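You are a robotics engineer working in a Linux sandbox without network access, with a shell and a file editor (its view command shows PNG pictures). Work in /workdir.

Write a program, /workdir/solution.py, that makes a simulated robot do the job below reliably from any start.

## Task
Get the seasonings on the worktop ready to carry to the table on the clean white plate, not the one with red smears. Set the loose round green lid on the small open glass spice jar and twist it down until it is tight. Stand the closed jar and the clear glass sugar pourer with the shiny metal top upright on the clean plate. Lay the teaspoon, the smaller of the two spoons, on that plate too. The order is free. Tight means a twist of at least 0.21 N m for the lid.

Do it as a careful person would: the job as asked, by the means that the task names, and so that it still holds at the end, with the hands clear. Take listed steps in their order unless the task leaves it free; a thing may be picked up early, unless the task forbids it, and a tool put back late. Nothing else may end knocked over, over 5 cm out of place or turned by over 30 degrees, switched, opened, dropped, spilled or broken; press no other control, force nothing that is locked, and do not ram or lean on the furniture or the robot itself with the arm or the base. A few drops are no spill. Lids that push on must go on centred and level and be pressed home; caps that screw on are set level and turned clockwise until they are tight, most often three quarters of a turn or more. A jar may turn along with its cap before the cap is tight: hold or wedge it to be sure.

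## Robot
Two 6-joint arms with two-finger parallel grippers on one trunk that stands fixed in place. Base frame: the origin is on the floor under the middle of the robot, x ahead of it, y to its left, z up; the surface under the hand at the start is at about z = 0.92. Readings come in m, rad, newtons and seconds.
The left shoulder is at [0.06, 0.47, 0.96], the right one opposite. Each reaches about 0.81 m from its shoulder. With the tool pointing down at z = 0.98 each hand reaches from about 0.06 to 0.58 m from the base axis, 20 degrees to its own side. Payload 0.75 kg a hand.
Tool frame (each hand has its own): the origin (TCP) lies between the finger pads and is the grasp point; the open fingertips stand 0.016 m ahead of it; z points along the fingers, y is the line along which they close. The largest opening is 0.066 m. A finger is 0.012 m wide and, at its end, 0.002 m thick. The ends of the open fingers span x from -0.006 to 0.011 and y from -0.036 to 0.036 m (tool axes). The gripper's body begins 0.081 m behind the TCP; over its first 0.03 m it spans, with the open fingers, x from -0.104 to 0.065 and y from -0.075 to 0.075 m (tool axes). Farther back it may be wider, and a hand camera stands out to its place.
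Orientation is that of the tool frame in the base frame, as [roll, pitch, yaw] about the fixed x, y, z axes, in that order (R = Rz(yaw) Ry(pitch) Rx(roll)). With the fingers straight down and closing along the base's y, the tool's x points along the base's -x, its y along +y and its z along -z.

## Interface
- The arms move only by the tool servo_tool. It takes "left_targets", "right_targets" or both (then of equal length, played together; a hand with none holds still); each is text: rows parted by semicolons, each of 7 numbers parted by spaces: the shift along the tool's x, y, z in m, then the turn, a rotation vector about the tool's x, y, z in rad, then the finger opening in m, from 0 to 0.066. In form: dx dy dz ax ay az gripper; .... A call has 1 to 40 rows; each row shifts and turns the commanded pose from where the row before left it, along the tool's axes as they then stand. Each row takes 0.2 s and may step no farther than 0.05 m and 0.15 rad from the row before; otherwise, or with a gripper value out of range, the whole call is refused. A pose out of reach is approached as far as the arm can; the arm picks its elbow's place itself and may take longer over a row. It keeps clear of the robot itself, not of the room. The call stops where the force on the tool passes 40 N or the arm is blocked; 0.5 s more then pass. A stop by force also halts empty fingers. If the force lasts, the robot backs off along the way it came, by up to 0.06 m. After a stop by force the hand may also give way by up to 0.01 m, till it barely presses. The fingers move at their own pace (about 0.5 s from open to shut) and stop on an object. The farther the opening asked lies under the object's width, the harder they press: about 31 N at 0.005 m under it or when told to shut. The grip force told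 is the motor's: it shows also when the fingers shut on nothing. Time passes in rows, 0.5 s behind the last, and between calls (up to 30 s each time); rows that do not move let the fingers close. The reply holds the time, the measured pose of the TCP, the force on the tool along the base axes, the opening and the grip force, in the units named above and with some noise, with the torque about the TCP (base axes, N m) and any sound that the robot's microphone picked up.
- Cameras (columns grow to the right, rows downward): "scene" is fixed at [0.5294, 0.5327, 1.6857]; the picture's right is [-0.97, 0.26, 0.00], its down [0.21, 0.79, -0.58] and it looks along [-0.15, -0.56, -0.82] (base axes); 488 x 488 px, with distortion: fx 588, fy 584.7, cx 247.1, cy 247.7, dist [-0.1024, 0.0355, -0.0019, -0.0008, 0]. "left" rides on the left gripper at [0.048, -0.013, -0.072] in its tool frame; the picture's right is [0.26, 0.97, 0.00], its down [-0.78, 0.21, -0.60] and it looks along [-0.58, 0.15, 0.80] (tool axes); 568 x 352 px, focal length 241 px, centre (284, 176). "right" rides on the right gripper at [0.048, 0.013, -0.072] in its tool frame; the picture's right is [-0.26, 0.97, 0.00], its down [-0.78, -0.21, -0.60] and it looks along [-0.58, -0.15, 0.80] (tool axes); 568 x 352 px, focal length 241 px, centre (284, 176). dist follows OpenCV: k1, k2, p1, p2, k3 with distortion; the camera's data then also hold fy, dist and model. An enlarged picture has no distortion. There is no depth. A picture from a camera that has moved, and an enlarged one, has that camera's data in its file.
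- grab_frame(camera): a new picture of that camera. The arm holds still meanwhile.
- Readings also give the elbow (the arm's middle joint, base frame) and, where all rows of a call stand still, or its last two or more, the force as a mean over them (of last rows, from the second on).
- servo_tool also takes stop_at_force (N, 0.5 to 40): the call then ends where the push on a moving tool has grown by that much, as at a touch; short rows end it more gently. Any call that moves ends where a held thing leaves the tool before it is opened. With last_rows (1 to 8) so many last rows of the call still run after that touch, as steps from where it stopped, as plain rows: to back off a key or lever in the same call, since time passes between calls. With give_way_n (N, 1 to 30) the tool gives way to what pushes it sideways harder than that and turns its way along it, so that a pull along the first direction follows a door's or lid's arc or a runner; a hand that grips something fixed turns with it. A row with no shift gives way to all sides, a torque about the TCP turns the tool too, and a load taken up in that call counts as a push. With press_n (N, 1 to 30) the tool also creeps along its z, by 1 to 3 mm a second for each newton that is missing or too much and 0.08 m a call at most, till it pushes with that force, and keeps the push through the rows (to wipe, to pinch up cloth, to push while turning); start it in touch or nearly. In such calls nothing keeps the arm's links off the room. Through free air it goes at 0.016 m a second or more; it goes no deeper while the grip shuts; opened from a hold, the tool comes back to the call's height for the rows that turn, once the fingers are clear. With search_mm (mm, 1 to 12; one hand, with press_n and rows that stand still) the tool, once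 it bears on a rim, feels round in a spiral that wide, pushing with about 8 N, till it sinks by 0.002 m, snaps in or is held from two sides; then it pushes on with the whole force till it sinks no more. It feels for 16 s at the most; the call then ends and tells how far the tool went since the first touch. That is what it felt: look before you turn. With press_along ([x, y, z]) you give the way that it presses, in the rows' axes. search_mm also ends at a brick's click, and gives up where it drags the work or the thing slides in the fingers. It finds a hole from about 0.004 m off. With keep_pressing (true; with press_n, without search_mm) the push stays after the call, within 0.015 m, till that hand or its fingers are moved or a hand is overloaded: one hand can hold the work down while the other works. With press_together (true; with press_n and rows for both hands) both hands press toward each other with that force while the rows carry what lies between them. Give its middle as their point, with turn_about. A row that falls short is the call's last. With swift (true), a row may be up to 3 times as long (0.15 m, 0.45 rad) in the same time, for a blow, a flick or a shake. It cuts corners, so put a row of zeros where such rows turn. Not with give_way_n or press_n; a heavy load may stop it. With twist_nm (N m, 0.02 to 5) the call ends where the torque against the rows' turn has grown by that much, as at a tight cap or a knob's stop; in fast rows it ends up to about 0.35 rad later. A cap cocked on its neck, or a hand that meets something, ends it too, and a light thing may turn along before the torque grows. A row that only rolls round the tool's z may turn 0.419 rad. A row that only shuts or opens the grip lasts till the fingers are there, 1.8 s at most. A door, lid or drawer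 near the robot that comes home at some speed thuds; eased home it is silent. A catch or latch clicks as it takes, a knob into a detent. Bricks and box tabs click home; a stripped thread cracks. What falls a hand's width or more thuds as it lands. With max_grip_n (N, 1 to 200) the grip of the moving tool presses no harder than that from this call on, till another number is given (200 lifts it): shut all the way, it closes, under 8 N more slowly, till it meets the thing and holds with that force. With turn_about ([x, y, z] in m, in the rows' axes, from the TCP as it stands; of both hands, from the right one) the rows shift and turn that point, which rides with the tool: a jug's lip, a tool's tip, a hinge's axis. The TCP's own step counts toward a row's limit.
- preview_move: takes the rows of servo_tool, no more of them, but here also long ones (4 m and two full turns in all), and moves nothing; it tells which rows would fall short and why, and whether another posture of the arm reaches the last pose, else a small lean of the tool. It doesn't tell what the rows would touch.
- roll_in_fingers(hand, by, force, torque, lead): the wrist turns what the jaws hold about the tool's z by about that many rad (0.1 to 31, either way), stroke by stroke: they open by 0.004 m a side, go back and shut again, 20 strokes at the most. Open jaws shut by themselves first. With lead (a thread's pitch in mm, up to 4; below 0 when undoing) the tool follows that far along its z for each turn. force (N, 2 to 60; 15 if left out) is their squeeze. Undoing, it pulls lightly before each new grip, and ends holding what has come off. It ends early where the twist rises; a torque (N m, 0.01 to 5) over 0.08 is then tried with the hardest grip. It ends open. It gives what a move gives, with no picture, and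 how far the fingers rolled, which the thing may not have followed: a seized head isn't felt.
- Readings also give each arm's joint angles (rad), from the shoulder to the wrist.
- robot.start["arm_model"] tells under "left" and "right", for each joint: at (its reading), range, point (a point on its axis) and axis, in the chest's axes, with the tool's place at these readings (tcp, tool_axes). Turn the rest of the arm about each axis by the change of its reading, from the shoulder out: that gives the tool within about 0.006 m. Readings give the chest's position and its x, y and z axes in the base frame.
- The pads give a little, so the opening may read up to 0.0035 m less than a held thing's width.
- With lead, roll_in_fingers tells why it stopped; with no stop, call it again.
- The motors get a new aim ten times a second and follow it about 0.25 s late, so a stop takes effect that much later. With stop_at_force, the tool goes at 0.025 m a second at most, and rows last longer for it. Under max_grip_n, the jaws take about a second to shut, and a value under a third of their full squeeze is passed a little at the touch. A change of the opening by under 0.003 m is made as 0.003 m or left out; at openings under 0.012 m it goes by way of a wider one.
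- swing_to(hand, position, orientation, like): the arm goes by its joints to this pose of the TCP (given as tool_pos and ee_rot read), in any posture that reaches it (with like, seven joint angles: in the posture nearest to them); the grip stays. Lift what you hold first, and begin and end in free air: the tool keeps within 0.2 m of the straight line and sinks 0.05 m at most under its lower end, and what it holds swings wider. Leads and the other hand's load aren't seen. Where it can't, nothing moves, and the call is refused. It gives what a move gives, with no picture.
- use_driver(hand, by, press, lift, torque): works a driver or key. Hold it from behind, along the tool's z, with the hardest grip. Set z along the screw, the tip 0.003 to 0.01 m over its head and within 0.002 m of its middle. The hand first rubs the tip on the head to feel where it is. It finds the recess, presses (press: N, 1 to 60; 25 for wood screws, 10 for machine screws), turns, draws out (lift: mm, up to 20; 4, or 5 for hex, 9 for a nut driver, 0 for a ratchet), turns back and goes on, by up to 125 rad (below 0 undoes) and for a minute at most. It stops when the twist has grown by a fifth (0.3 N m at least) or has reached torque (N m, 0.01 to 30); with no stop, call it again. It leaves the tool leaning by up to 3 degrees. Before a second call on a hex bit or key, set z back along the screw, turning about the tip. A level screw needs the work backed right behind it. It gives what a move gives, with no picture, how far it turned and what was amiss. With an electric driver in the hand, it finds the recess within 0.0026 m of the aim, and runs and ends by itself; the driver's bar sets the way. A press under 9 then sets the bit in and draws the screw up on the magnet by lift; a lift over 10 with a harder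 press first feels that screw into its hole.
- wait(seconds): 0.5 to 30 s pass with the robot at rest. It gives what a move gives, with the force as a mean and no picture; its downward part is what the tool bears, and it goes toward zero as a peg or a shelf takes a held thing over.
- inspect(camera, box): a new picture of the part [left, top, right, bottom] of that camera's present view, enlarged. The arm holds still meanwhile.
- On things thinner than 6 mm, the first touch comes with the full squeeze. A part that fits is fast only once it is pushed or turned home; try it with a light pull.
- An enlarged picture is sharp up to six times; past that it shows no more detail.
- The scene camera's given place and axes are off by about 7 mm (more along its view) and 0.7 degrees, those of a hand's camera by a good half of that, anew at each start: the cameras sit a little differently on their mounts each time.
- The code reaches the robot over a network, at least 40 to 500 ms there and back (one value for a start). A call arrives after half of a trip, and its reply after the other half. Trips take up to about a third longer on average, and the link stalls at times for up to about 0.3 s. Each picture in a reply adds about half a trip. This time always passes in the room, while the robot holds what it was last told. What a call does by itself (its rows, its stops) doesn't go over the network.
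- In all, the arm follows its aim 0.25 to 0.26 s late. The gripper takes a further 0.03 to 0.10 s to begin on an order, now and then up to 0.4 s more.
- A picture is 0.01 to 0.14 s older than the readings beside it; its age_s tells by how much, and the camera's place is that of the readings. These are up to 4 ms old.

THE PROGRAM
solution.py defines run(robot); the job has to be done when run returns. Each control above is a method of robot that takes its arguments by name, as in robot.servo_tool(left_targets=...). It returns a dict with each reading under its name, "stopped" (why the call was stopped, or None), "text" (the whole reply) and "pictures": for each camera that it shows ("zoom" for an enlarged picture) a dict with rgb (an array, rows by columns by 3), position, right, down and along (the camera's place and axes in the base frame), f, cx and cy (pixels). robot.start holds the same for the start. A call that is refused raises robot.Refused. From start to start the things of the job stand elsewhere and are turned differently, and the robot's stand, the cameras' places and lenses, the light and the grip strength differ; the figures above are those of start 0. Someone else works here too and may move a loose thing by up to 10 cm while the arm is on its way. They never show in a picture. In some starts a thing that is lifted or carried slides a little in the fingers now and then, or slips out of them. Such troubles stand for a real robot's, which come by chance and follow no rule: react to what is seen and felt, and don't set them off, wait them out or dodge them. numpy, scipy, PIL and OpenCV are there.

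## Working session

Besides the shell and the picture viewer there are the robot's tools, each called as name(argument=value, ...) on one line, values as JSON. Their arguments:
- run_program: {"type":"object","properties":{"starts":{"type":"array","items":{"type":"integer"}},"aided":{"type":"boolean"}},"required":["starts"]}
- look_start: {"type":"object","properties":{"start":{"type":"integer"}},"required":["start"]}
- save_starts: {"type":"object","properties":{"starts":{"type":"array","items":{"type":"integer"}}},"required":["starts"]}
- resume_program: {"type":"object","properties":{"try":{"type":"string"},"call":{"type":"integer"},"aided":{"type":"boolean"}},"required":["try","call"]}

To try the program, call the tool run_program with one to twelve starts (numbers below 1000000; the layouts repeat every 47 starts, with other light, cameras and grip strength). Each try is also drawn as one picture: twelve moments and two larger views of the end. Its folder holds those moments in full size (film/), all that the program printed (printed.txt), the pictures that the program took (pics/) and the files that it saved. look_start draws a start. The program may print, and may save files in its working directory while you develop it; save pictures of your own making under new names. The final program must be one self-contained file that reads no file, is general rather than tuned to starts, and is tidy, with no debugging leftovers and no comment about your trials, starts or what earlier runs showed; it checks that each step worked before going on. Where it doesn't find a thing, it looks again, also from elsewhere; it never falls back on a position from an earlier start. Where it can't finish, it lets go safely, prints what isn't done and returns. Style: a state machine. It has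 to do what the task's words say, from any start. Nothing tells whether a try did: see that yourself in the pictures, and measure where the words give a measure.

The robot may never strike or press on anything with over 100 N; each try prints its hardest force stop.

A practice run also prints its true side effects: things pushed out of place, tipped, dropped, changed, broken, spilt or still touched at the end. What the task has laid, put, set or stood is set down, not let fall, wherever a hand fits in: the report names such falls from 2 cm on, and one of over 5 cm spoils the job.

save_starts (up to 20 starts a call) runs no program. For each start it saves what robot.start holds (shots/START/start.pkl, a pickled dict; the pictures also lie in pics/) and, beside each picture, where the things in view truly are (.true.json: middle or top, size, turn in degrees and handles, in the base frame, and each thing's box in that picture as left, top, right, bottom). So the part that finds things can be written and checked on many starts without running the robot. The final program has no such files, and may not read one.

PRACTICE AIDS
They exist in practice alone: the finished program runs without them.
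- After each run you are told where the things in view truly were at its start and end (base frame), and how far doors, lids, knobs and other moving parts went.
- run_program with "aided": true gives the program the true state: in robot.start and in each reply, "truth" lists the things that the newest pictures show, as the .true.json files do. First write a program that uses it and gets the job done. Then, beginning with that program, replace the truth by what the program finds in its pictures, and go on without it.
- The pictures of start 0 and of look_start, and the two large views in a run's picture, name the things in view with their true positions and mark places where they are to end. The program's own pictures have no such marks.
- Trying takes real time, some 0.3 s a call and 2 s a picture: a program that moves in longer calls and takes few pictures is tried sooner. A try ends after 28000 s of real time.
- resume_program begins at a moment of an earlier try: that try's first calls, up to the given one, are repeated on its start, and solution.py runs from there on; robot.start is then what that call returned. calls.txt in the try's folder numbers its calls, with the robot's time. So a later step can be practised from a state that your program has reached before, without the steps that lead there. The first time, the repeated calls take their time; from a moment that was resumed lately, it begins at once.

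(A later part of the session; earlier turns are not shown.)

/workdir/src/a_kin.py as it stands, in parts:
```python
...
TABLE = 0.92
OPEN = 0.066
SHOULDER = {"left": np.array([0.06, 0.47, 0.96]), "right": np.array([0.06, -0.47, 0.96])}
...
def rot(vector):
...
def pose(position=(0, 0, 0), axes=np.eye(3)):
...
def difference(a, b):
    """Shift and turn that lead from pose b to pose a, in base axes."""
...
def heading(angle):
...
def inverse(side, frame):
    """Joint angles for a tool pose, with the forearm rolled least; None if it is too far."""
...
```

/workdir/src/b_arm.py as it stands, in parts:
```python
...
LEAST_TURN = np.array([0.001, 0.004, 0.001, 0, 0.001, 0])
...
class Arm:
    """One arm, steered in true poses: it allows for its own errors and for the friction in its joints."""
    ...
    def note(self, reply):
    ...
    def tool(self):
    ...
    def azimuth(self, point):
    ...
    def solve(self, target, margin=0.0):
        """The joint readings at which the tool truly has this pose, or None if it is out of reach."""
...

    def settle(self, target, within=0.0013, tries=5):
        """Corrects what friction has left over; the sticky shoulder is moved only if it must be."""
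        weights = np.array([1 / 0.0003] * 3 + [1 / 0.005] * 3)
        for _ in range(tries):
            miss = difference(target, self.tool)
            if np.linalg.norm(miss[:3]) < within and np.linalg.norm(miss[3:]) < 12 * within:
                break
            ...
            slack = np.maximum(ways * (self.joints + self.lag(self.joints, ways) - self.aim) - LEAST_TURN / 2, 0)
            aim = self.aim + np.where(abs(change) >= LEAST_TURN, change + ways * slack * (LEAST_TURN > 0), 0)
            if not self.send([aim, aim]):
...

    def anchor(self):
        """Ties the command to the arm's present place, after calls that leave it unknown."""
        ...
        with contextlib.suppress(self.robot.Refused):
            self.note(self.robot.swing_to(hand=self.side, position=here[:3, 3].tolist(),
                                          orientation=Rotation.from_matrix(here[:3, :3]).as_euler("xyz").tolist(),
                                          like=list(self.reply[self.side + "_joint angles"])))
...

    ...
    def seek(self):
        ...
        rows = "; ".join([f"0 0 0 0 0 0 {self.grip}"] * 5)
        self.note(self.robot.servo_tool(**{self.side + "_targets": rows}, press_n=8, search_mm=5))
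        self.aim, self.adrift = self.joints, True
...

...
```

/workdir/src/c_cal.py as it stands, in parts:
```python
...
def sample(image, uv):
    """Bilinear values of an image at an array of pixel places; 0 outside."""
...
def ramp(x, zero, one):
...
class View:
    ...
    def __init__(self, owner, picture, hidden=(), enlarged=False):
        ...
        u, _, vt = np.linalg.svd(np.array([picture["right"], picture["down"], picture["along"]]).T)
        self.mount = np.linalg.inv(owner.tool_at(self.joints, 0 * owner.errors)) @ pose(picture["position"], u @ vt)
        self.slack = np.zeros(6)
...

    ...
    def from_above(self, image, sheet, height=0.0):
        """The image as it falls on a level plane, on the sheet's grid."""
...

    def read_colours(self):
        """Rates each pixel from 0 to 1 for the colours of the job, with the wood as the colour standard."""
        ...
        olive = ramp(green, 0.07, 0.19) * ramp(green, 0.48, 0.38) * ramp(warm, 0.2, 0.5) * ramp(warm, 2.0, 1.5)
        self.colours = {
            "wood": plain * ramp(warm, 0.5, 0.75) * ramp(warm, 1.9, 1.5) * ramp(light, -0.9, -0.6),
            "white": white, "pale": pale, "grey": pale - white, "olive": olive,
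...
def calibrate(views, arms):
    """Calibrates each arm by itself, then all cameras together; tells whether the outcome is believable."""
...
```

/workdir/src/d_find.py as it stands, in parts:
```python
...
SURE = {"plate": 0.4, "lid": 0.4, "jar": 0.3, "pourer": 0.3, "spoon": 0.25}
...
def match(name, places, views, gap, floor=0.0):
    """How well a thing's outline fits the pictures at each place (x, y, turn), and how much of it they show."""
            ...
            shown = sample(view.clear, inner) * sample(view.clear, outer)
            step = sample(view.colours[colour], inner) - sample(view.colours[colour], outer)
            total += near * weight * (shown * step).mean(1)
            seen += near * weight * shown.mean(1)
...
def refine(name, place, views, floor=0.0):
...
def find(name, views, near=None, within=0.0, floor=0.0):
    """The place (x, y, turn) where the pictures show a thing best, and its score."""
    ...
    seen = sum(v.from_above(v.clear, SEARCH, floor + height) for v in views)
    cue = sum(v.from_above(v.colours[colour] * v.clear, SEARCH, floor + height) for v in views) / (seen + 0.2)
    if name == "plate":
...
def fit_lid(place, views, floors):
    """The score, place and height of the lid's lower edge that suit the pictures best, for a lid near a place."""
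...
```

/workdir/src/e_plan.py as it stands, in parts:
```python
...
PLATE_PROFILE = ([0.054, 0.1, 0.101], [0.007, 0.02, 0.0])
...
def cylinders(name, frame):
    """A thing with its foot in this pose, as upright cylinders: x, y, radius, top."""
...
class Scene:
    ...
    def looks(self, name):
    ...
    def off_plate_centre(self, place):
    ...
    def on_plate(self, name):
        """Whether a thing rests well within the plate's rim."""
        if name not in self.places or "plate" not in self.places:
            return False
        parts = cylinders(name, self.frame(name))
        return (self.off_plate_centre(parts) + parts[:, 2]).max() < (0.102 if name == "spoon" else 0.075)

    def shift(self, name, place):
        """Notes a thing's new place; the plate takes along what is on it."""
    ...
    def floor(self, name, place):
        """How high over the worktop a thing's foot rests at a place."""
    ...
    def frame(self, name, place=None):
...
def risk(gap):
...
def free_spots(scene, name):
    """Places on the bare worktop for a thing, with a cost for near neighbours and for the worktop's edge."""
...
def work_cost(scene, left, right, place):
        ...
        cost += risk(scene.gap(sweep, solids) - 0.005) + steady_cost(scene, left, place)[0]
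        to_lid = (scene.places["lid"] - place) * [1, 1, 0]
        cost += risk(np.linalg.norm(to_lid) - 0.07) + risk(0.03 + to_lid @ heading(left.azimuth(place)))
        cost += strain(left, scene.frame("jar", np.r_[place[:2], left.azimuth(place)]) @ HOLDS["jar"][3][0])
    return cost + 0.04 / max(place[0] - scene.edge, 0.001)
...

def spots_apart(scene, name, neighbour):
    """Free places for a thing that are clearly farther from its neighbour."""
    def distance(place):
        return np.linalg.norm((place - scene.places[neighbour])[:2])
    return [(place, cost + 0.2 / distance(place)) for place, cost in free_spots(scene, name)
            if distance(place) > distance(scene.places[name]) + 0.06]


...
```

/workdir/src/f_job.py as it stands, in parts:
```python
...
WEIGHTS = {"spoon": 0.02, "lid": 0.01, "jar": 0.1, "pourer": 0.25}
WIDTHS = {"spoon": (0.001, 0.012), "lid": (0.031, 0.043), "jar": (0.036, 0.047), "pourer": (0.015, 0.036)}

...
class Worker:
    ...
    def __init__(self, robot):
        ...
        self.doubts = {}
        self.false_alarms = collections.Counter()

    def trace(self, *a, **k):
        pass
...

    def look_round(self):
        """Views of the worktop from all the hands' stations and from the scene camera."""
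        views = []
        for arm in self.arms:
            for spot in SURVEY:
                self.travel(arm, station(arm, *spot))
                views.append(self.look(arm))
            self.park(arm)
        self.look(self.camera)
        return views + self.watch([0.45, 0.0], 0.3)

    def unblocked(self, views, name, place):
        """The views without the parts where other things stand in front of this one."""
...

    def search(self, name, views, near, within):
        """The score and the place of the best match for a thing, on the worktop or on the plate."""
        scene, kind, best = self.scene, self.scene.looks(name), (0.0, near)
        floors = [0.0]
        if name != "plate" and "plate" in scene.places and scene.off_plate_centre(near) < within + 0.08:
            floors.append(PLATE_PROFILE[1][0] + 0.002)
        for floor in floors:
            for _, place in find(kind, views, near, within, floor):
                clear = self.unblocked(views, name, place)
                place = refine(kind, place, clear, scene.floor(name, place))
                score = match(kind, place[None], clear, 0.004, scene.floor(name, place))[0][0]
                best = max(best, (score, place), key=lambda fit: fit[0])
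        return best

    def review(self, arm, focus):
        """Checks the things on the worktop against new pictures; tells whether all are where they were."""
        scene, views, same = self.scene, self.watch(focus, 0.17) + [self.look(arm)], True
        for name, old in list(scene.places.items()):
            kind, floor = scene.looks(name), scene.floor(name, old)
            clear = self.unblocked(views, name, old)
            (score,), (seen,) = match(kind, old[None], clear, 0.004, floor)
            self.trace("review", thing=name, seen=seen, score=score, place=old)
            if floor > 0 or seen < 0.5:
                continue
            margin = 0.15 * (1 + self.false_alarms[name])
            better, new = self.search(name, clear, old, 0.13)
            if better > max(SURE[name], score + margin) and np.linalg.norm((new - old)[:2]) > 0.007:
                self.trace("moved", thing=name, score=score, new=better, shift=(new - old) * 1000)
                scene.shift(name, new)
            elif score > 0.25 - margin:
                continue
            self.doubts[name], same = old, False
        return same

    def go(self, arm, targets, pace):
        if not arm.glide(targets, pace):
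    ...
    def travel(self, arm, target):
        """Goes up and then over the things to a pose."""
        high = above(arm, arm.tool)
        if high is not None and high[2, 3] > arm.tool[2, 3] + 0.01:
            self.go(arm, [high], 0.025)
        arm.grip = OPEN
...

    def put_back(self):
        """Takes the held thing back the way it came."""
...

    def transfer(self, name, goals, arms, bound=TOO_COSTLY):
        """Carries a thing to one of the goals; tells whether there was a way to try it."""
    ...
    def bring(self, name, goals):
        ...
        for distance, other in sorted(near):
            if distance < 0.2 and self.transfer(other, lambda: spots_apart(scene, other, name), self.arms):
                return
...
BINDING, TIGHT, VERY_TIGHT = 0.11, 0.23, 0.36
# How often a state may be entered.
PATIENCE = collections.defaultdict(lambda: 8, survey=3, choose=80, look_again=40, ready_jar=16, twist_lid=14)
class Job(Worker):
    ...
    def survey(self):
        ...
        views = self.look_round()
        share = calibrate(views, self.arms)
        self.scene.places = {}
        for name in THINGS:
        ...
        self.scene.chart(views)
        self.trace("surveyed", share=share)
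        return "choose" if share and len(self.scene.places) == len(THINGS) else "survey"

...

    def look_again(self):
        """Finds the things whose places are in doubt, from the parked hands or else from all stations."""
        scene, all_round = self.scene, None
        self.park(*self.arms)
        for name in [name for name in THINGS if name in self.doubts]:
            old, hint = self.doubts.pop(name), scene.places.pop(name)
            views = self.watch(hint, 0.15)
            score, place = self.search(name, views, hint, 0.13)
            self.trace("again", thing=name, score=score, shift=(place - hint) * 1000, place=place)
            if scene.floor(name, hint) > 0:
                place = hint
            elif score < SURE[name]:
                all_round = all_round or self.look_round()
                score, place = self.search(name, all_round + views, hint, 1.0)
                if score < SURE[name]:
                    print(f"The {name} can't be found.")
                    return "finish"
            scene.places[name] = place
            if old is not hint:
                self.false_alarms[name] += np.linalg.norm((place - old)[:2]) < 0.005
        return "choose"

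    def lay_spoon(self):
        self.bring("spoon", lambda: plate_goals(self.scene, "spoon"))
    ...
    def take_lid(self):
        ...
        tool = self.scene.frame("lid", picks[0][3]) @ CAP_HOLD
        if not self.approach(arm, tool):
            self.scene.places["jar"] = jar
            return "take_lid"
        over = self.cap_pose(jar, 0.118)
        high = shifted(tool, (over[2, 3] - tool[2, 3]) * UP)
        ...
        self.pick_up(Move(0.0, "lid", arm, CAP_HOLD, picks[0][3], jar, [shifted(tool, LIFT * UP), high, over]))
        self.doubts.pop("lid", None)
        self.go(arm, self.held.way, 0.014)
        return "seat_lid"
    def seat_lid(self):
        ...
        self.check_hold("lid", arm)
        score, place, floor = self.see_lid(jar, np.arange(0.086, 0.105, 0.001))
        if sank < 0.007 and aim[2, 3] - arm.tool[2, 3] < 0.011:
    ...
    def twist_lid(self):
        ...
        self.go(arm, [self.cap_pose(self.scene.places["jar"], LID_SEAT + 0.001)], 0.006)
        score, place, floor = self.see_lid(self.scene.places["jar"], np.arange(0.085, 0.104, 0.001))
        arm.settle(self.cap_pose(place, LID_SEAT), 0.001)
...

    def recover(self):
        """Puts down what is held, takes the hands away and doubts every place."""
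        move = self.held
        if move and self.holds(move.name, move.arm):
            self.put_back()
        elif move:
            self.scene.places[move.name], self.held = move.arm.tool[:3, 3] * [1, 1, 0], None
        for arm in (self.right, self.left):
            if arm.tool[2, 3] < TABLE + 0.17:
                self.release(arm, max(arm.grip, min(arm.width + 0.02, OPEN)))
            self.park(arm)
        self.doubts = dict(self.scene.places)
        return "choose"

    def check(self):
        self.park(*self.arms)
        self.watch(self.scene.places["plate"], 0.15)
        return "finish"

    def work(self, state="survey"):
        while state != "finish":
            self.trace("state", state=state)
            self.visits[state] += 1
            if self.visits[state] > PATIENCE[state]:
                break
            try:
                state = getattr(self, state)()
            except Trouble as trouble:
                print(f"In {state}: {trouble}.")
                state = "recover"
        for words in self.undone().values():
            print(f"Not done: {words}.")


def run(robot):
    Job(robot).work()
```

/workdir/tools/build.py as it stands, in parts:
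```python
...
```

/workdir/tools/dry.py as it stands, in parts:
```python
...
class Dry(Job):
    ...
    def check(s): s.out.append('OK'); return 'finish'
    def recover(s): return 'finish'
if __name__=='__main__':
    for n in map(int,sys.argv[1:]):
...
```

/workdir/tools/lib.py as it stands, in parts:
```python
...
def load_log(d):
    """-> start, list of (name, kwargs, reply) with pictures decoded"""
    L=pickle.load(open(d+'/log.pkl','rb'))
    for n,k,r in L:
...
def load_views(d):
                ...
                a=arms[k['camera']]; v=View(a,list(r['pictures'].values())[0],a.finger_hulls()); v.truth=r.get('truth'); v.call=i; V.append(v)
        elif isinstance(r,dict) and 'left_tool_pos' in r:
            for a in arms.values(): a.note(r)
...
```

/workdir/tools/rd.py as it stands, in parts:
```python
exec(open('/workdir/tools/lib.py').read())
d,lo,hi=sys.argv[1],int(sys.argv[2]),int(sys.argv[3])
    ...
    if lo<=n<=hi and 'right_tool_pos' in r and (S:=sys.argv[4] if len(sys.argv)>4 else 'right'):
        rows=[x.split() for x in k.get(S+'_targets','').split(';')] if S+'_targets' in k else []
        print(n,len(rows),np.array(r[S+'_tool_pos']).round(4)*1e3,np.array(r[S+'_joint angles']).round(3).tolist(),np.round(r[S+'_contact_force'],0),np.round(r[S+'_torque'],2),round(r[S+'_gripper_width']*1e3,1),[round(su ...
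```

```bash
cd /workdir && cat > tools/aims.py <<'E'
"""replays the commanded joint angles of a run from its rows: prints aim - joints"""
exec(open('/workdir/tools/lib.py').read())
def replay(d):
    L=pickle.load(open(d+'/log.pkl','rb')); rb=NS(start=L[0][2]); arms={h:Arm(rb,h) for h in SHOULDER}; cmd={h:None for h in arms}; n=0; out=[]
    for name,k,r in L[1:]:
        if name=='mark': continue
        n+=1
        if 'left_tool_pos' not in r: continue
        for h,a in arms.items():
            q0=a.joints.copy()
            if name=='swing_to' and k['hand']==h:
                cmd[h]=pose(k['position'],Rotation.from_euler('xyz',k['orientation']).as_matrix()); a.note(r)
            elif h+'_targets' in k:
                a.note(r)
                if cmd[h] is None: continue
                c0=inverse(h,cmd[h]); rows=[np.array(x.split(),float) for x in k[h+'_targets'].split(';')]; path=[]
                for x in rows: cmd[h]=cmd[h]@pose(x[:3],rot(x[3:6])); path.append(inverse(h,cmd[h]))
                if 'search_mm' in k or r['stopped']: cmd[h]=None; continue
                out.append(dict(n=n,h=h,q0=q0,q=a.joints.copy(),c0=c0,c=path[-1],path=path,rows=len(rows),width=a.width,grip=rows[-1][6],clock=r['clock']))
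    return out
if __name__=='__main__':
    for o in replay(sys.argv[1]):
        if int(sys.argv[2])<=o['n']<=int(sys.argv[3]): print(o['n'],o['h'][0],o['rows'],'q',o['q'].round(2),'dc',((o['c']-o['c0'])*1e3).round(0),'dq',((o['q']-o['q0'])*1e3).round(0),'lead',((o['c']-o['q'])*1e3).round(0))
E
python3 tools/aims.py runs/013_start3 216 300
```

```text
217 l 26 q [-1.01  0.63  0.7   0.07  0.92  0.  ] dc [-131. 1232. -711.   12. -988. -272.] dq [ -95. 1242. -721.    5. -974. -250.] lead [  3.   1.  -8. -16.  -7.   5.]
221 l 7 q [-1.01  0.59  1.04  0.06  0.62  0.01] dc [   3.  -32.  333.   -3. -289.    4.] dq [   3.  -46.  343.  -10. -301.    5.] lead [  3.  15. -18.  -9.   6.   4.]
225 l 12 q [-1.    0.77  0.86  0.06  0.62  0.01] dc [   0.  184. -203.    1.   14.   -1.] dq [   0.  183. -184.    0.   -0.    0.] lead [  2.  16. -37.  -8.  21.   3.]
226 l 2 q [-1.01  0.8   0.83  0.06  0.64 -0.  ] dc [  0.  25. -19.  -6.  14.   1.] dq [ -0.  26. -27.   9.  29. -13.] lead [  2.  16. -29. -23.   5.  16.]
227 l 2 q [-1.    0.8   0.85  0.05  0.62  0.01] dc [ -0.  -0.  37. -13. -31.  12.] dq [  0.   5.  19. -20. -23.  15.] lead [  2.  10. -10. -16.  -2.  13.]
228 l 2 q [-1.    0.8   0.84  0.05  0.63  0.01] dc [ -0.  -0. -26.   2.  25.   1.] dq [ 0.  0. -7.  2. 14.  2.] lead [  2.  10. -29. -16.  10.  12.]
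229 l 2 q [-1.01  0.81  0.81  0.05  0.65  0.01] dc [ -0.   0. -19.   1.  12.  -1.] dq [ -1.   3. -33.   2.  18.   0.] lead [  3.   7. -16. -17.   3.  11.]
230 l 2 q [-1.01  0.79  0.82  0.05  0.64  0.01] dc [ -0. -67.  36.  -1. -27.  -2.] dq [  0. -20.  15.   3. -12.   0.] lead [  2. -40.   5. -21. -12.   9.]
231 l 2 q [-1.01  0.78  0.83  0.05  0.64  0.01] dc [0. 0. 0. 0. 0. 0.] dq [-0. -1.  1. -0. -0.  0.] lead [  3. -39.   4. -21. -11.   9.]
232 l 9 q [-1.    0.58  1.02  0.07  0.63  0.  ] dc [  -0. -200.  188.   20.    4.   -8.] dq [   1. -203.  194.   14.  -10.   -9.] lead [  1. -35.  -2. -15.   2.  10.]
233 l 4 q [-1.    0.59  0.79  0.07  0.83  0.  ] dc [  -0.   44. -233.   13.  201.   -8.] dq [  -1.    8. -229.    6.  203.   -3.] lead [ 2.  1. -7. -7. -0.  5.]
234 l 25 q [-0.91 -0.6   1.41  0.06  1.89  0.26] dc [  129. -1187.   616.   -26.  1065.   275.] dq [   98. -1191.   620.   -16.  1054.   256.] lead [ 33.   6. -11. -17.  10.  24.]
247 l 26 q [-1.01  0.63  0.7   0.06  0.92  0.01] dc [-132. 1233. -712.   12. -988. -272.] dq [-101. 1233. -712.    3. -967. -248.] lead [  1.   6. -11.  -9. -10.  -0.]
251 l 7 q [-1.01  0.6   1.02  0.07  0.63 -0.  ] dc [   2.  -35.  334.   -3. -289.    4.] dq [  -2.  -30.  318.   14. -290.  -15.] lead [  5.   2.   5. -26.  -9.  19.]
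255 l 12 q [-1.01  0.78  0.83  0.06  0.64  0.01] dc [  -1.  186. -203.    1.   15.   -1.] dq [   3.  184. -190.  -17.   12.   15.] lead [ 1.  4. -8. -8. -6.  3.]
256 l 2 q [-1.01  0.8   0.83  0.05  0.63  0.01] dc [ -0.  15.  17.  -6. -14.   1.] dq [ -0.  16.   8.  -5. -15.   0.] lead [ 1.  3.  1. -9. -5.  3.]
257 l 2 q [-1.01  0.8   0.83  0.05  0.63  0.01] dc [0. 0. 0. 0. 0. 0.] dq [-0.  1.  0. -0. -2.  4.] lead [ 1.  3.  0. -9. -3. -1.]
258 l 40 q [-0.59 -0.04  1.99  0.06  0.31  0.  ] dc [ 417. -860. 1142.   19. -315.  -13.] dq [ 417. -838. 1152.   10. -320.  -12.] lead [  1. -20.  -9.   0.   2.  -2.]
262 l 8 q [-0.59 -0.    2.03  0.06  0.22 -0.01] dc [ -4.  66.  47.   0. -89.  -0.] dq [ -4.  35.  44.   4. -83. -11.] lead [ 1. 12. -7. -4. -4.  9.]
263 l 2 q [-0.59  0.01  2.03  0.08  0.22 -0.02] dc [  3.  18. -11.  -5.   8.  12.] dq [-0. 18.  1. 15.  0. -8.] lead [  5.  12. -18. -24.   4.  29.]
264 l 2 q [-0.59  0.02  2.03  0.07  0.23 -0.01] dc [ 2.  0. -8. -8.  7.  8.] dq [ 2.  0. -4. -8.  8. 10.] lead [  5.  12. -23. -24.   3.  27.]
265 l 2 q [-0.59  0.02  2.02  0.05  0.23  0.01] dc [ 0.  0. -5. -7. -0.  5.] dq [  2.  -0.  -6. -21.  -0.  19.] lead [  3.  12. -22. -10.   3.  13.]
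266 l 6 q [-0.59  0.02  2.05  0.05  0.19  0.  ] dc [ -6.   1.  44.  21. -52. -26.] dq [  0.   1.  31.   1. -45.  -7.] lead [-4. 12. -9.  9. -4. -5.]
267 l 2 q [-0.59  0.02  2.05  0.08  0.19 -0.02] dc [0. 0. 0. 0. 0. 0.] dq [ -1.   0.   0.  27.   0. -22.] lead [ -2.  12.  -9. -18.  -4.  17.]
268 l 9 q [-0.59 -0.18  2.1   0.07  0.31 -0.01] dc [   5. -219.   52.   -0.  134.    3.] dq [   1. -196.   48.   -7.  126.    7.] lead [  2. -11.  -5. -11.   3.  13.]
269 l 5 q [-0.58 -0.25  1.95  0.05  0.51  0.01] dc [  -4.  -71. -169.    6.  209.   -8.] dq [   4.  -72. -151.  -20.  200.   22.] lead [ -6.  -9. -23.  15.  12. -17.]
270 l 20 q [-0.92 -0.6   1.42  0.06  1.89  0.25] dc [-288. -331. -537.  -29. 1375.  287.] dq [-335. -352. -534.   12. 1377.  239.] lead [ 41.  12. -26. -26.   9.  31.]
274 l 27 q [-0.62  0.57  0.86  0.06  0.61  0.01] dc [  261.  1181.  -550.    16. -1290.  -275.] dq [  301.  1178.  -551.    -8. -1276.  -242.] lead [  1.  15. -25.  -1.  -5.  -2.]
278 l 4 q [-0.62  0.57  0.97  0.06  0.51  0.  ] dc [   0.  -13.  124.   -1. -102.    1.] dq [   0.   -2.  109.    7. -102.   -7.] lead [  1.   4. -10.  -9.  -5.   6.]
282 l 12 q [-0.62  0.78  0.71  0.06  0.56  0.  ] dc [  -4.  213. -274.    1.   59.   -1.] dq [  -2.  206. -262.   -5.   50.    0.] lead [ -1.  11. -22.  -3.   4.   5.]
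283 l 2 q [-0.62  0.8   0.71  0.05  0.55  0.02] dc [  0.  20.  -3.  -2. -17.   4.] dq [ 0. 25. -6. -9. -9. 15.] lead [ -1.   7. -19.   4.  -5.  -6.]
284 l 2 q [-0.62  0.8   0.7   0.06  0.56  0.  ] dc [-0.  0. -8.  4. 19. -9.] dq [ -0.  -1.  -2.  10.   6. -14.] lead [ -1.   8. -25.  -2.   9.  -1.]
285 l 2 q [-0.62  0.8   0.7   0.06  0.56  0.  ] dc [0. 0. 0. 0. 0. 0.] dq [-0. -0.  1. -0. -1.  0.] lead [ -1.   8. -26.  -2.  10.  -1.]
286 l 28 q [-0.72 -0.04  1.87  0.11  0.22 -0.05] dc [ -91. -877. 1181.    4. -347.   -3.] dq [ -95. -846. 1168.   54. -334.  -50.] lead [  4. -23. -13. -52.  -3.  46.]
290 l 7 q [-0.71 -0.02  1.91  0.07  0.16  0.  ] dc [  3.  54.  46.  -0. -65.   0.] dq [  6.  21.  41. -47. -63.  47.] lead [ 1.  9. -9. -5. -5. -1.]
291 l 2 q [-0.71 -0.01  1.91  0.07  0.17 -0.01] dc [  0.  17. -12.  -6.  11.   2.] dq [-2. 17. -1.  2.  9. -7.] lead [  3.  10. -20. -12.  -3.   8.]
292 l 2 q [-0.71 -0.01  1.91  0.05  0.17  0.  ] dc [ 2. -0. -8. -6. -0.  7.] dq [  1.   1.  -4. -16.   0.  12.] lead [  4.   9. -23.  -3.  -3.   3.]
293 l 2 q [-0.71 -0.01  1.9   0.04  0.17  0.02] dc [ 1.  0. -5. -4.  2. 10.] dq [  4.  -0.  -7. -15.   0.  19.] lead [  2.   9. -21.   8.  -1.  -6.]
294 l 7 q [-0.71 -0.01  1.94  0.11  0.12 -0.05] dc [ -6.  -5.  49.  16. -49. -19.] dq [ -5.   0.  39.  75. -48. -71.] lead [  0.   3. -12. -51.  -2.  46.]
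295 l 2 q [-0.71 -0.01  1.94  0.15  0.12 -0.08] dc [0. 0. 0. 0. 0. 0.] dq [ -2.  -0.   1.  33.  -1. -33.] lead [  2.   4. -13. -84.  -1.  79.]
296 l 9 q [-0.71 -0.19  2.01  0.07  0.21  0.  ] dc [   3. -203.   76.   -0.  101.    9.] dq [   2. -185.   67.  -75.   94.   82.] lead [  3. -14.  -3.  -9.   6.   5.]
297 l 2 q [-0.71 -0.23  1.98  0.04  0.26  0.04] dc [  0. -31. -48.  -0.  44.   4.] dq [  4. -36. -29. -30.  44.  35.] lead [ -2.  -9. -23.  21.   6. -25.]
298 l 23 q [-0.91 -0.6   1.41  0.06  1.9   0.26] dc [-169. -357. -568.  -23. 1635.  271.] dq [-206. -377. -569.   19. 1639.  220.] lead [ 35.  11. -21. -21.   2.  25.]
```

```bash
cd /workdir && cp -r src src_ctx5 && python3 - <<'E'
import re
def sub(f,a,b,n=1):
    s=open(f).read(); assert s.count(a)>=1,(f,a); assert n!=1 or s.count(a)==1,(f,a,s.count(a)); open(f,'w').write(s.replace(a,b))
# --- texture cue
sub('src/c_cal.py','''        self.colours = {
''','''        edges = ramp(cv2.morphologyEx(light, cv2.MORPH_GRADIENT, np.ones((3, 3))), 0.1, 0.3)
        self.colours = {
            "busy": cv2.morphologyEx(edges, cv2.MORPH_CLOSE, cv2.getStructuringElement(cv2.MORPH_ELLIPSE, (7, 7))),
''')
sub('src/c_cal.py','''    def read_colours(self):''','''    def showing(self, colour, floor):
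        """The rating for a colour; on the white plate, steel and sugar show by their texture instead."""
        return self.colours["busy" if colour == "grey" and floor > 0.004 else colour]

    def read_colours(self):''')
sub('src/d_find.py','''            step = sample(view.colours[colour], inner) - sample(view.colours[colour], outer)
''','''            step = sample(view.showing(colour, floor), inner) - sample(view.showing(colour, floor), outer)
''')
sub('src/d_find.py','v.from_above(v.colours[colour] * v.clear','v.from_above(v.showing(colour, floor) * v.clear')
# --- settle
sub('src/b_arm.py','''    def settle(self, target, within=0.0013, tries=5):''','''    def settle(self, target, within=0.0013):''')
sub('src/b_arm.py','''        for _ in range(tries):
            miss = difference(target, self.tool)
            if np.linalg.norm(miss[:3]) < within and np.linalg.norm(miss[3:]) < 12 * within:''','''        for near in within * np.array([1, 1, 1.2, 1.5, 1.9, 2.3, 2.7, 3]):
            miss = difference(target, self.tool)
            if np.linalg.norm(miss[:3]) < near and np.linalg.norm(miss[3:]) < 12 * near:''')
sub('src/b_arm.py','change + ways * slack * (LEAST_TURN > 0), 0)','change + 0.8 * ways * slack * (LEAST_TURN > 0), 0)')
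# --- planner
sub('src/e_plan.py','''        parts = cylinders(name, self.frame(name))
        return (self.off_plate_centre(parts) + parts[:, 2]).max() < (0.102 if name == "spoon" else 0.075)
''','''        parts = cylinders(name, self.frame(name))
        limit = 0.102 if name == "spoon" else PLATE_PROFILE[0][0] + 0.75 * parts[0, 2]
        return (self.off_plate_centre(parts) + parts[:, 2]).max() < limit
''')
sub('src/e_plan.py','''"""Whether a thing rests well within the plate's rim."""''','''"""Whether the spoon lies within the plate's rim, or a round thing stands on its flat middle."""''')
sub('src/e_plan.py','''        to_lid = (scene.places["lid"] - place) * [1, 1, 0]
        cost += risk(np.linalg.norm(to_lid) - 0.07) + risk(0.03 + to_lid @ heading(left.azimuth(place)))
''','''        if "lid" in scene.places:
            to_lid = (scene.places["lid"] - place) * [1, 1, 0]
            cost += risk(np.linalg.norm(to_lid) - 0.07) + risk(0.03 + to_lid @ heading(left.azimuth(place)))
''')
sub('src/e_plan.py','''def spots_apart(scene, name, neighbour):
    """Free places for a thing that are clearly farther from its neighbour."""
    def distance(place):
        return np.linalg.norm((place - scene.places[neighbour])[:2])
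    return [(place, cost + 0.2 / distance(place)) for place, cost in free_spots(scene, name)
            if distance(place) > distance(scene.places[name]) + 0.06]
''','''def spots_apart(scene, name, neighbour, least):
    """Free places for a thing that lie at least so far from its neighbour."""
    spots = [(place, cost, np.linalg.norm((place - scene.places[neighbour])[:2])) for place, cost in free_spots(scene, name)]
    return [(place, cost + 0.2 / distance) for place, cost, distance in spots if distance > least]
''')
sub('src/f_job.py','''            if distance < 0.2 and self.transfer(other, lambda: spots_apart(scene, other, name), self.arms):''',
'''            if distance < 0.2 and self.transfer(other, lambda: spots_apart(scene, other, name, distance + 0.06), self.arms):''')
E
grep -n "tries" src/*.py
```

```text
(no output)
```

```bash
cd /workdir && for d in runs/012_* runs/013_*; do python3 tools/tr.py $d | grep -E 'shut spoon|carried spoon|down ' | cut -c1-110 | sed 's/miss=//' | awk '{$1="";$2="";print}' | tr '\n' ';' | cut -c1-700; echo; done
```

```text
  shut spoon width=5.0 [-0.3 -0.3 0.7 0.3 0.1 0. ];  carried spoon width=5.0 [ 0.3 -0. 0.5 -0. -0.2 -0.3];  down spoon width=5.0 [ 0.9 0.9 -0.6 -0. -0.4 0. ];  down jar width=41.2 [-0.6 1.1 -1.2 0.6 -0.4 0.3];  down jar width=41.2 [ 0.8 -0.3 0.7 -0.1 -0.5 -0.1];  down pourer width=26.0 [ 0.7 -1.2 -1.1 0. -0.3 0.4];

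  shut spoon width=4.8 [-0.4 0.8 0.3 0.6 -0.2 0.2];  carried spoon width=4.6 [-1.4 0.9 2.5 -0.2 0.3 -0.4];  down spoon width=4.6 [-1.9 -0.9 -1.4 -0.1 0.2 -0.4];  down jar width=42.1 [ 0.3 -0.1 -0.2 0.1 -0.1 0.1];  down jar width=41.9 [-1.8 1.7 2.1 -0.7 -0.6 0.4];  down pourer width=26.0 [-2.2 1.6 -0.3 -0.2 -0.8 0.3];


  shut spoon width=5.4 [-0.1 1.9 -0.6 -0.1 -0.1 0. ];  carried spoon width=5.4 [-2.8 -0.4 1. 0.2 -0.5 0.2];  down spoon width=5.4 [ 1.6 0.1 -2.4 0.2 -0.3 -0.2];  down jar width=41.1 [-1.3 -0.2 0.7 0.4 -0.3 -0. ];  down jar width=41.1 [ 0.6 1.4 -1.2 0.4 -0.2 -0.1];  down pourer width=26.2 [-0.5 0.3 2.7 0.4 -0.2 -0. ];
Traceback (most recent call last):
  File "/workdir/tools/tr.py", line 38, in <module>
    show(a[0],v,*map(int,a[1:]))
    ~~~~^^^^^^^^^^^^^^^^^^^^^^^^
  File "/workdir/tools/tr.py", line 20, in show
    t=k['truth'].get(NAMES[k['thing']]); e=(k['place'][:2]-t['centre'][:2])*1e3 if t else np.zeros(2); F.append(e); rv.append('%s %.2f %s'%(k['thing'][:3],k['score'],e.round(0))); off=np.median(F,0); continue
                                            ~^^^^^^^^^
KeyError: 'place'
Traceback (most recent call last):
  File "/workdir/tools/tr.py", line 38, in <module>
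    show(a[0],v,*map(int,a[1:]))
    ~~~~^^^^^^^^^^^^^^^^^^^^^^^^
  File "/workdir/tools/tr.py", line 20, in show
    t=k['truth'].get(NAMES[k['thing']]); e=(k['place'][:2]-t['centre'][:2])*1e3 if t else np.zeros(2); F.append(e); rv.append('%s %.2f %s'%(k['thing'][:3],k['score'],e.round(0))); off=np.median(F,0); continue
                                            ~^^^^^^^^^
KeyError: 'place'
Traceback (most recent call last):
  File "/workdir/tools/tr.py", line 38, in <module>
    show(a[0],v,*map(int,a[1:]))
    ~~~~^^^^^^^^^^^^^^^^^^^^^^^^
  File "/workdir/tools/tr.py", line 20, in show
    t=k['truth'].get(NAMES[k['thing']]); e=(k['place'][:2]-t['centre'][:2])*1e3 if t else np.zeros(2); F.append(e); rv.append('%s %.2f %s'%(k['thing'][:3],k['score'],e.round(0))); off=np.median(F,0); continue
                                            ~^^^^^^^^^
KeyError: 'place'
Traceback (most recent call last):
  File "/workdir/tools/tr.py", line 38, in <module>
    show(a[0],v,*map(int,a[1:]))
    ~~~~^^^^^^^^^^^^^^^^^^^^^^^^
  File "/workdir/tools/tr.py", line 20, in show
    t=k['truth'].get(NAMES[k['thing']]); e=(k['place'][:2]-t['centre'][:2])*1e3 if t else np.zeros(2); F.append(e); rv.append('%s %.2f %s'%(k['thing'][:3],k['score'],e.round(0))); off=np.median(F,0); continue
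                                            ~^^^^^^^^^
KeyError: 'place'
```

```bash
cd /workdir && python3 - <<'E'
def sub(f,a,b,n=1):
    s=open(f).read(); assert s.count(a)>=1,(f,a); assert n!=1 or s.count(a)==1,(f,a,s.count(a)); open(f,'w').write(s.replace(a,b))
def between(f,a,b,new):
    s=open(f).read(); i=s.index(a); j=s.index(b,i); open(f,'w').write(s[:i]+new+s[j:])
F='src/f_job.py'
sub(F,'"spoon": (0.001, 0.012)','"spoon": (0.002, 0.012)')
sub(F,'''        self.false_alarms = collections.Counter()
''','''        self.false_alarms = collections.Counter()
        self.viewpoints = itertools.cycle([0.0, 0.12, -0.12])
''')
between(F,'    def look_round(self):','    def unblocked','''    def look_round(self):
        """Views of the worktop from the hands' stations, which differ each time, and from the scene camera."""
        views, turn = [], next(self.viewpoints)
        for arm in self.arms:
            for azimuth, *rest in SURVEY:
                self.travel(arm, station(arm, azimuth + turn, *rest))
                views.append(self.look(arm))
            self.park(arm)
        self.look(self.camera)
        return views + self.watch([0.45, 0.0], 0.3)

''')
between(F,'    def search(self','    def go(self','''    def search(self, name, views, near, within):
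        """The score and the place of the best match for a thing, on the worktop or on the plate."""
        scene, kind, floors, fits = self.scene, self.scene.looks(name), [0.0], []
        if name != "plate" and "plate" in scene.places and scene.off_plate_centre(near) < within + 0.08:
            floors.append(PLATE_PROFILE[1][0] + 0.002)
        for place in [near] + [place for floor in floors for _, place in find(kind, views, near, within, floor)]:
            clear = self.unblocked(views, name, place)
            place = refine(kind, place, clear, scene.floor(name, place))
            fits.append((match(kind, place[None], clear, 0.004, scene.floor(name, place))[0][0], place))
        return max(fits, key=lambda fit: fit[0] + 0.04 * (fit is fits[0]))

    def review(self, arm, focus):
        """Checks the things against new pictures; tells whether all are where they were."""
        scene, views, same = self.scene, self.watch(focus, 0.17) + [self.look(arm)], True
        for name in [name for name in THINGS if name in scene.places]:
            old = scene.places[name]
            clear = self.unblocked(views, name, old)
            (score,), (seen,) = match(scene.looks(name), old[None], clear, 0.004, scene.floor(name, old))
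            self.trace("review", thing=name, seen=seen, score=score, place=old)
            if seen < 0.5:
                continue
            margin = 0.15 * (1 + self.false_alarms[name])
            better, new = self.search(name, clear, old, 0.13)
            if better > max(SURE[name], score + margin) and np.linalg.norm((new - old)[:2]) > 0.007:
                self.trace("moved", thing=name, score=score, new=better, shift=(new - old) * 1000)
                scene.shift(name, new)
            elif score > 0.25 - margin:
                continue
            self.doubts[name], same = old, False
        return same

''')
sub(F,'''        """Goes up and then over the things to a pose."""
''','''        """Goes up and then over the things to a pose."""
        if target is None or arm.solve(target) is None:
            raise Trouble(f"the place is out of the {arm.side} arm's reach")
''')
between(F,'    def put_back(self):','    def transfer','''    def let_go(self):
        """Takes a held thing back the way it came and sets it down, then takes both hands away."""
        move = self.held
        if move and self.holds(move.name, move.arm):
            here = np.argmin([np.linalg.norm(tool[:3, 3] - move.arm.tool[:3, 3]) for tool in move.way])
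            self.go(move.arm, move.way[here::-1], 0.012)
            self.set_down(move.start)
        elif move:
            self.scene.places[move.name], self.held = move.arm.tool[:3, 3] * [1, 1, 0], None
            move.arm.load = 0.0
        for arm in (self.right, self.left):
            if arm.adrift:
                arm.anchor()
            if arm.tool[2, 3] < TABLE + 0.17:
                self.release(arm, max(arm.grip, min(arm.width + 0.02, OPEN)))
            self.park(arm)

''')
sub(F,'''        share = calibrate(views, self.arms)
''','''        calibrated = calibrate(views, self.arms)
''')
sub(F,'''        self.trace("surveyed", share=share)
        return "choose" if share and''','''        self.trace("surveyed", ok=calibrated)
        return "choose" if calibrated and''')
between(F,'    def look_again(self):','    def lay_spoon','''    def look_again(self):
        """Finds the things whose places are in doubt, from the parked hands or else from all stations."""
        scene, all_round = self.scene, None
        self.park(*self.arms)
        for name in [name for name in THINGS if name in self.doubts]:
            old, hint = self.doubts.pop(name), scene.places.pop(name)
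            views = self.watch(hint, 0.15)
            score, place = self.search(name, views, hint, 0.13)
            self.trace("again", thing=name, score=score, shift=(place - hint) * 1000, place=place)
            if score < SURE[name]:
                all_round = all_round or self.look_round()
                score, place = self.search(name, all_round + views, hint, 1.0)
                self.trace("again", thing=name, score=score, shift=(place - hint) * 1000, place=place)
            if score < SURE[name]:
                print(f"The {name} can't be found, or it doesn't stand upright.")
                return "finish"
            scene.places[name] = place
            if old is not hint:
                self.false_alarms[name] += np.linalg.norm((place - old)[:2]) < 0.005
        return "choose"

''')
sub(F,'''        if not self.approach(arm, tool):
            self.scene.places["jar"] = jar
            return "take_lid"
''','''        if not self.approach(arm, tool):
            return "recover"
''')
sub(F,'''        self.doubts.pop("lid", None)
''','')
between(F,'    def recover(self):','def run(robot)','''    def recover(self):
        """Lets go of everything, sees whether the lid is on the jar, and doubts every place."""
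        scene = self.scene
        self.let_go()
        if len(scene.places) + scene.capped < len(THINGS):
            return "survey"
        if not self.tight:
            jar = scene.places["jar"]
            lid = scene.places.pop("lid", jar)
            scene.capped = fit_lid(jar, self.watch(jar, 0.1), LID_HEIGHTS)[0] > SURE["lid"]
            if not scene.capped:
                scene.places["lid"] = lid
        self.doubts = dict(scene.places)
        return "choose"

    def check(self):
        """A last look at the plate and all that is on it."""
        self.doubts = dict(self.scene.places)
        return "choose" if self.look_again() == "choose" and self.undone() else "finish"

    def work(self, state="survey"):
        while state != "finish" and self.visits[state] < PATIENCE[state]:
            self.trace("state", state=state)
            self.visits[state] += 1
            try:
                state = getattr(self, state)()
            except (Trouble, self.robot.Refused) as trouble:
                print(f"In {state}: {trouble}.")
                state = "recover"
        with contextlib.suppress(Trouble, self.robot.Refused):
            self.let_go()
        for words in self.undone().values():
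            print(f"Not done: {words}.")


''')
sub(F,'np.arange(0.086, 0.105, 0.001)','LID_HEIGHTS')
sub(F,'np.arange(0.085, 0.104, 0.001)','LID_HEIGHTS')
sub(F,'''# How often a state may be entered.''','''# Heights at which the lid's lower edge may be while it is on the jar.
LID_HEIGHTS = np.arange(0.085, 0.105, 0.001)
# How often a state may be entered.''')
E
cat > /tmp/p5.py <<'E'
exec(open('/workdir/tools/lib.py').read())
rb=NS(start=pickle.load(open('/workdir/shots/0/start.pkl','rb')))
for h in SHOULDER:
    a=Arm(rb,h)
    print([[a.solve(station(a,az+t,*r),0.05) is not None for az,*r in SURVEY] for t in(0,.12,-.12)])
E
python3 /tmp/p5.py; python3 tools/dry.py 0 30 13 2>&1 | tail -5; python3 tools/build.py dev
```

```text
[[True, True, True, True, True, True, True, True, True], [True, True, True, True, True, True, True, True, True], [True, True, True, True, True, True, True, True, True]]
[[True, True, True, True, True, True, True, True, True], [True, True, True, True, True, True, True, True, True], [True, True, True, True, True, True, True, True, True]]
              ~~~~~~^^^^^^^^^^
  File "/workdir/src/f_job.py", line 466, in work
    with contextlib.suppress(Trouble, self.robot.Refused):
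                                      ^^^^^^^^^^^^^^^^^^
AttributeError: 'types.SimpleNamespace' object has no attribute 'Refused'
1610 lines
```

```bash
cd /workdir && python3 - <<'E'
def sub(f,a,b,n=1):
    s=open(f).read(); assert s.count(a)>=1,(f,a); assert n!=1 or s.count(a)==1,(f,a,s.count(a)); open(f,'w').write(s.replace(a,b))
F='src/f_job.py'
sub(F,'old, hint = self.doubts.pop(name), scene.places.pop(name)','old, hint = self.doubts[name], scene.places[name]')
sub(F,'''stand upright.")
                return "finish"
            scene.places[name] = place
''','''stand upright.")
                del scene.places[name]
                return "finish"
            scene.places[name] = place
            del self.doubts[name]
''')
sub('tools/dry.py',"NS(start=pickle","NS(Refused=Trouble,start=pickle")
sub('tools/dry.py',"    def recover(s)","    def let_go(s): pass\n    def recover(s)")
E
python3 tools/dry.py 0 30 13 2>&1 | tail -5; python3 tools/build.py dev
```

```text
0 spo:l 0.6 p0.0 (-0.046 -0.009) 0s | jar:r 0.9 p0.8 (0.400 -0.100) 1s | cap 0.3 0.0 | jar:l 2.2 p0.8 (0.000 0.039) 1s | pou:l 2.3 p1.0 (0.015 -0.027) 1s | OK
30 spo:l 2.1 p0.7 (-0.046 -0.009) 0s | jar:r 2.2 p0.8 (0.375 -0.150) 2s | cap 0.4 0.1 | jar:l 2.4 p0.9 (0.000 0.039) 1s | pou:l 2.0 p0.8 (0.015 -0.027) 2s | OK
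13 spo:r 4.1 p0.7 (-0.047 0.000) 0s | jar:r 1.3 p0.8 (0.375 -0.175) 1s | cap 0.4 0.0 | jar:l 2.4 p0.9 (0.000 0.039) 1s | pou:r 2.4 p1.1 (0.015 -0.027) 1s | OK
1612 lines
```

run_program(starts=[30,2,4,7,8,12,13,19], aided=true)

```text
start 30: the program ran to its end; ended at 565 s after 285 calls; force stops 0; side effects: none; picture: runs/014_start30/film.png
truly, at the start (base frame, m): teaspoon middle [0.335, -0.159, 0.927], turned 125.0 degrees; side plate middle [0.338, 0.2, 0.93], turned -110.0 degrees; spice jar middle [0.525, -0.173, 0.97], turned -95.0 degrees; sugar pourer middle [0.464, -0.015, 0.987], turned 119.0 degrees; lid middle [0.43, -0.25, 0.929], turned -90.0 degrees; coffee tin lid middle [0.605, -0.145, 0.988], turned -90.0 degrees; dishwasher tablet middle [0.547, -0.242, 0.931], turned -86.0 degrees; mug middle [0.598, 0.175, 0.967], turned 155.0 degrees; tumbler middle [0.555, 0.295, 0.966], turned -90.0 degrees; dishwasher tablet middle [0.546, -0.283, 0.931], turned -96.0 degrees; ground coffee tin middle [0.605, -0.145, 0.955], turned -90.0 degrees; tablet dish middle [0.565, -0.28, 0.934], turned -90.0 degrees; dishwasher tablet middle [0.585, -0.26, 0.931], turned -82.0 degrees; dishwasher tablet middle [0.582, -0.312, 0.931], turned -102.0 degrees
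truly, at the end (base frame, m): teaspoon middle [0.296, 0.19, 0.937], turned 102.0 degrees; side plate middle [0.338, 0.2, 0.93], turned -110.0 degrees; spice jar middle [0.342, 0.236, 0.976], turned -20.0 degrees; sugar pourer middle [0.354, 0.173, 0.994], turned 124.0 degrees; lid middle [0.342, 0.236, 1.021], turned 61.0 degrees; spoon middle [0.35, 0.55, 0.929], turned -90.0 degrees
truly, parts that move: kitchen scale tare button slides from 0 (shut) to 2 (open) mm: -0 at the start, -0 to -0 on the way, -0 at the end; kettle lid turns from 0 (shut) to 82 (open) degrees: -0 at the start, -0 to -0 on the way, -0 at the end; kettle switch turns from 0 (shut) to 14 (open) degrees: 0 at the start, 0 to 0 on the way, 0 at the end; top drawer slides from 0 (shut) to 585 (open) mm: 0 at the start, 0 to 0 on the way, 0 at the end; left hot plate heat dial turns from 210 (shut) to 0 (open) degrees: 210 at the start, 210 to 210 on the way, 210 at the end; store cupboard drawer slides from 0 (shut) to 585 (open) mm: 0 at the start, 0 to 0 on the way, 0 at the end
In look_again: the left arm was stopped: None.

start 2: the simulator could not run this start; take another

start 4: the program ran to its end; ended at 723 s after 397 calls; force stops 0; side effects: none; picture: runs/014_start4/film.png
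truly, at the start (base frame, m): teaspoon middle [0.39, -0.197, 0.927], turned -8.0 degrees; side plate middle [0.352, 0.153, 0.93], turned 95.0 degrees; spice jar middle [0.517, -0.233, 0.97], turned -145.0 degrees; sugar pourer middle [0.439, -0.088, 0.987], turned 64.0 degrees; spoon middle [0.35, 0.45, 0.929], turned -90.0 degrees; mug middle [0.565, 0.385, 0.967], turned -55.0 degrees; worn scouring pad middle [0.572, 0.515, 0.926]; lid middle [0.43, -0.35, 0.929], turned -90.0 degrees; espresso cup middle [0.605, 0.29, 0.948], turned -140.0 degrees; coffee tin lid middle [0.605, -0.245, 0.988], turned -90.0 degrees; dishwasher tablet middle [0.547, -0.342, 0.931], turned -86.0 degrees; tumbler middle [0.555, 0.195, 0.966], turned -90.0 degrees; ground coffee tin middle [0.605, -0.245, 0.955], turned -90.0 degrees; dishwasher tablet middle [0.546, -0.383, 0.931], turned -96.0 degrees; tablet dish middle [0.565, -0.38, 0.934], turned -90.0 degrees; dishwasher tablet middle [0.585, -0.36, 0.931], turned -82.0 degrees
truly, at the end (base frame, m): teaspoon middle [0.316, 0.141, 0.935], turned 102.0 degrees; side plate middle [0.352, 0.153, 0.93], turned 95.0 degrees; spice jar middle [0.326, -0.182, 0.97], turned -99.0 degrees; sugar pourer middle [0.439, -0.088, 0.987], turned 64.0 degrees; spoon middle [0.35, 0.45, 0.929], turned -90.0 degrees; lid middle [0.43, -0.35, 0.929], turned -90.0 degrees
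truly, parts that move: kettle switch turns from 0 (shut) to 14 (open) degrees: 0 at the start, 0 to 0 on the way, 0 at the end; kitchen scale tare button slides from 0 (shut) to 2 (open) mm: -0 at the start, -0 to -0 on the way, -0 at the end; kettle lid turns from 0 (shut) to 82 (open) degrees: -0 at the start, -0 to -0 on the way, -0 at the end; left hot plate heat dial turns from 210 (shut) to 0 (open) degrees: 210 at the start, 210 to 210 on the way, 210 at the end; top drawer slides from 0 (shut) to 585 (open) mm: 0 at the start, 0 to 0 on the way, 0 at the end
Not done: the lid tight on the jar.
Not done: the jar on the plate.
Not done: the sugar pourer on the plate.

start 7: the simulator could not run this start; take another

start 8: the simulator could not run this start; take another

start 12: the simulator could not run this start; take another

start 13: the simulator could not run this start; take another

start 19: the simulator could not run this start; take another
```

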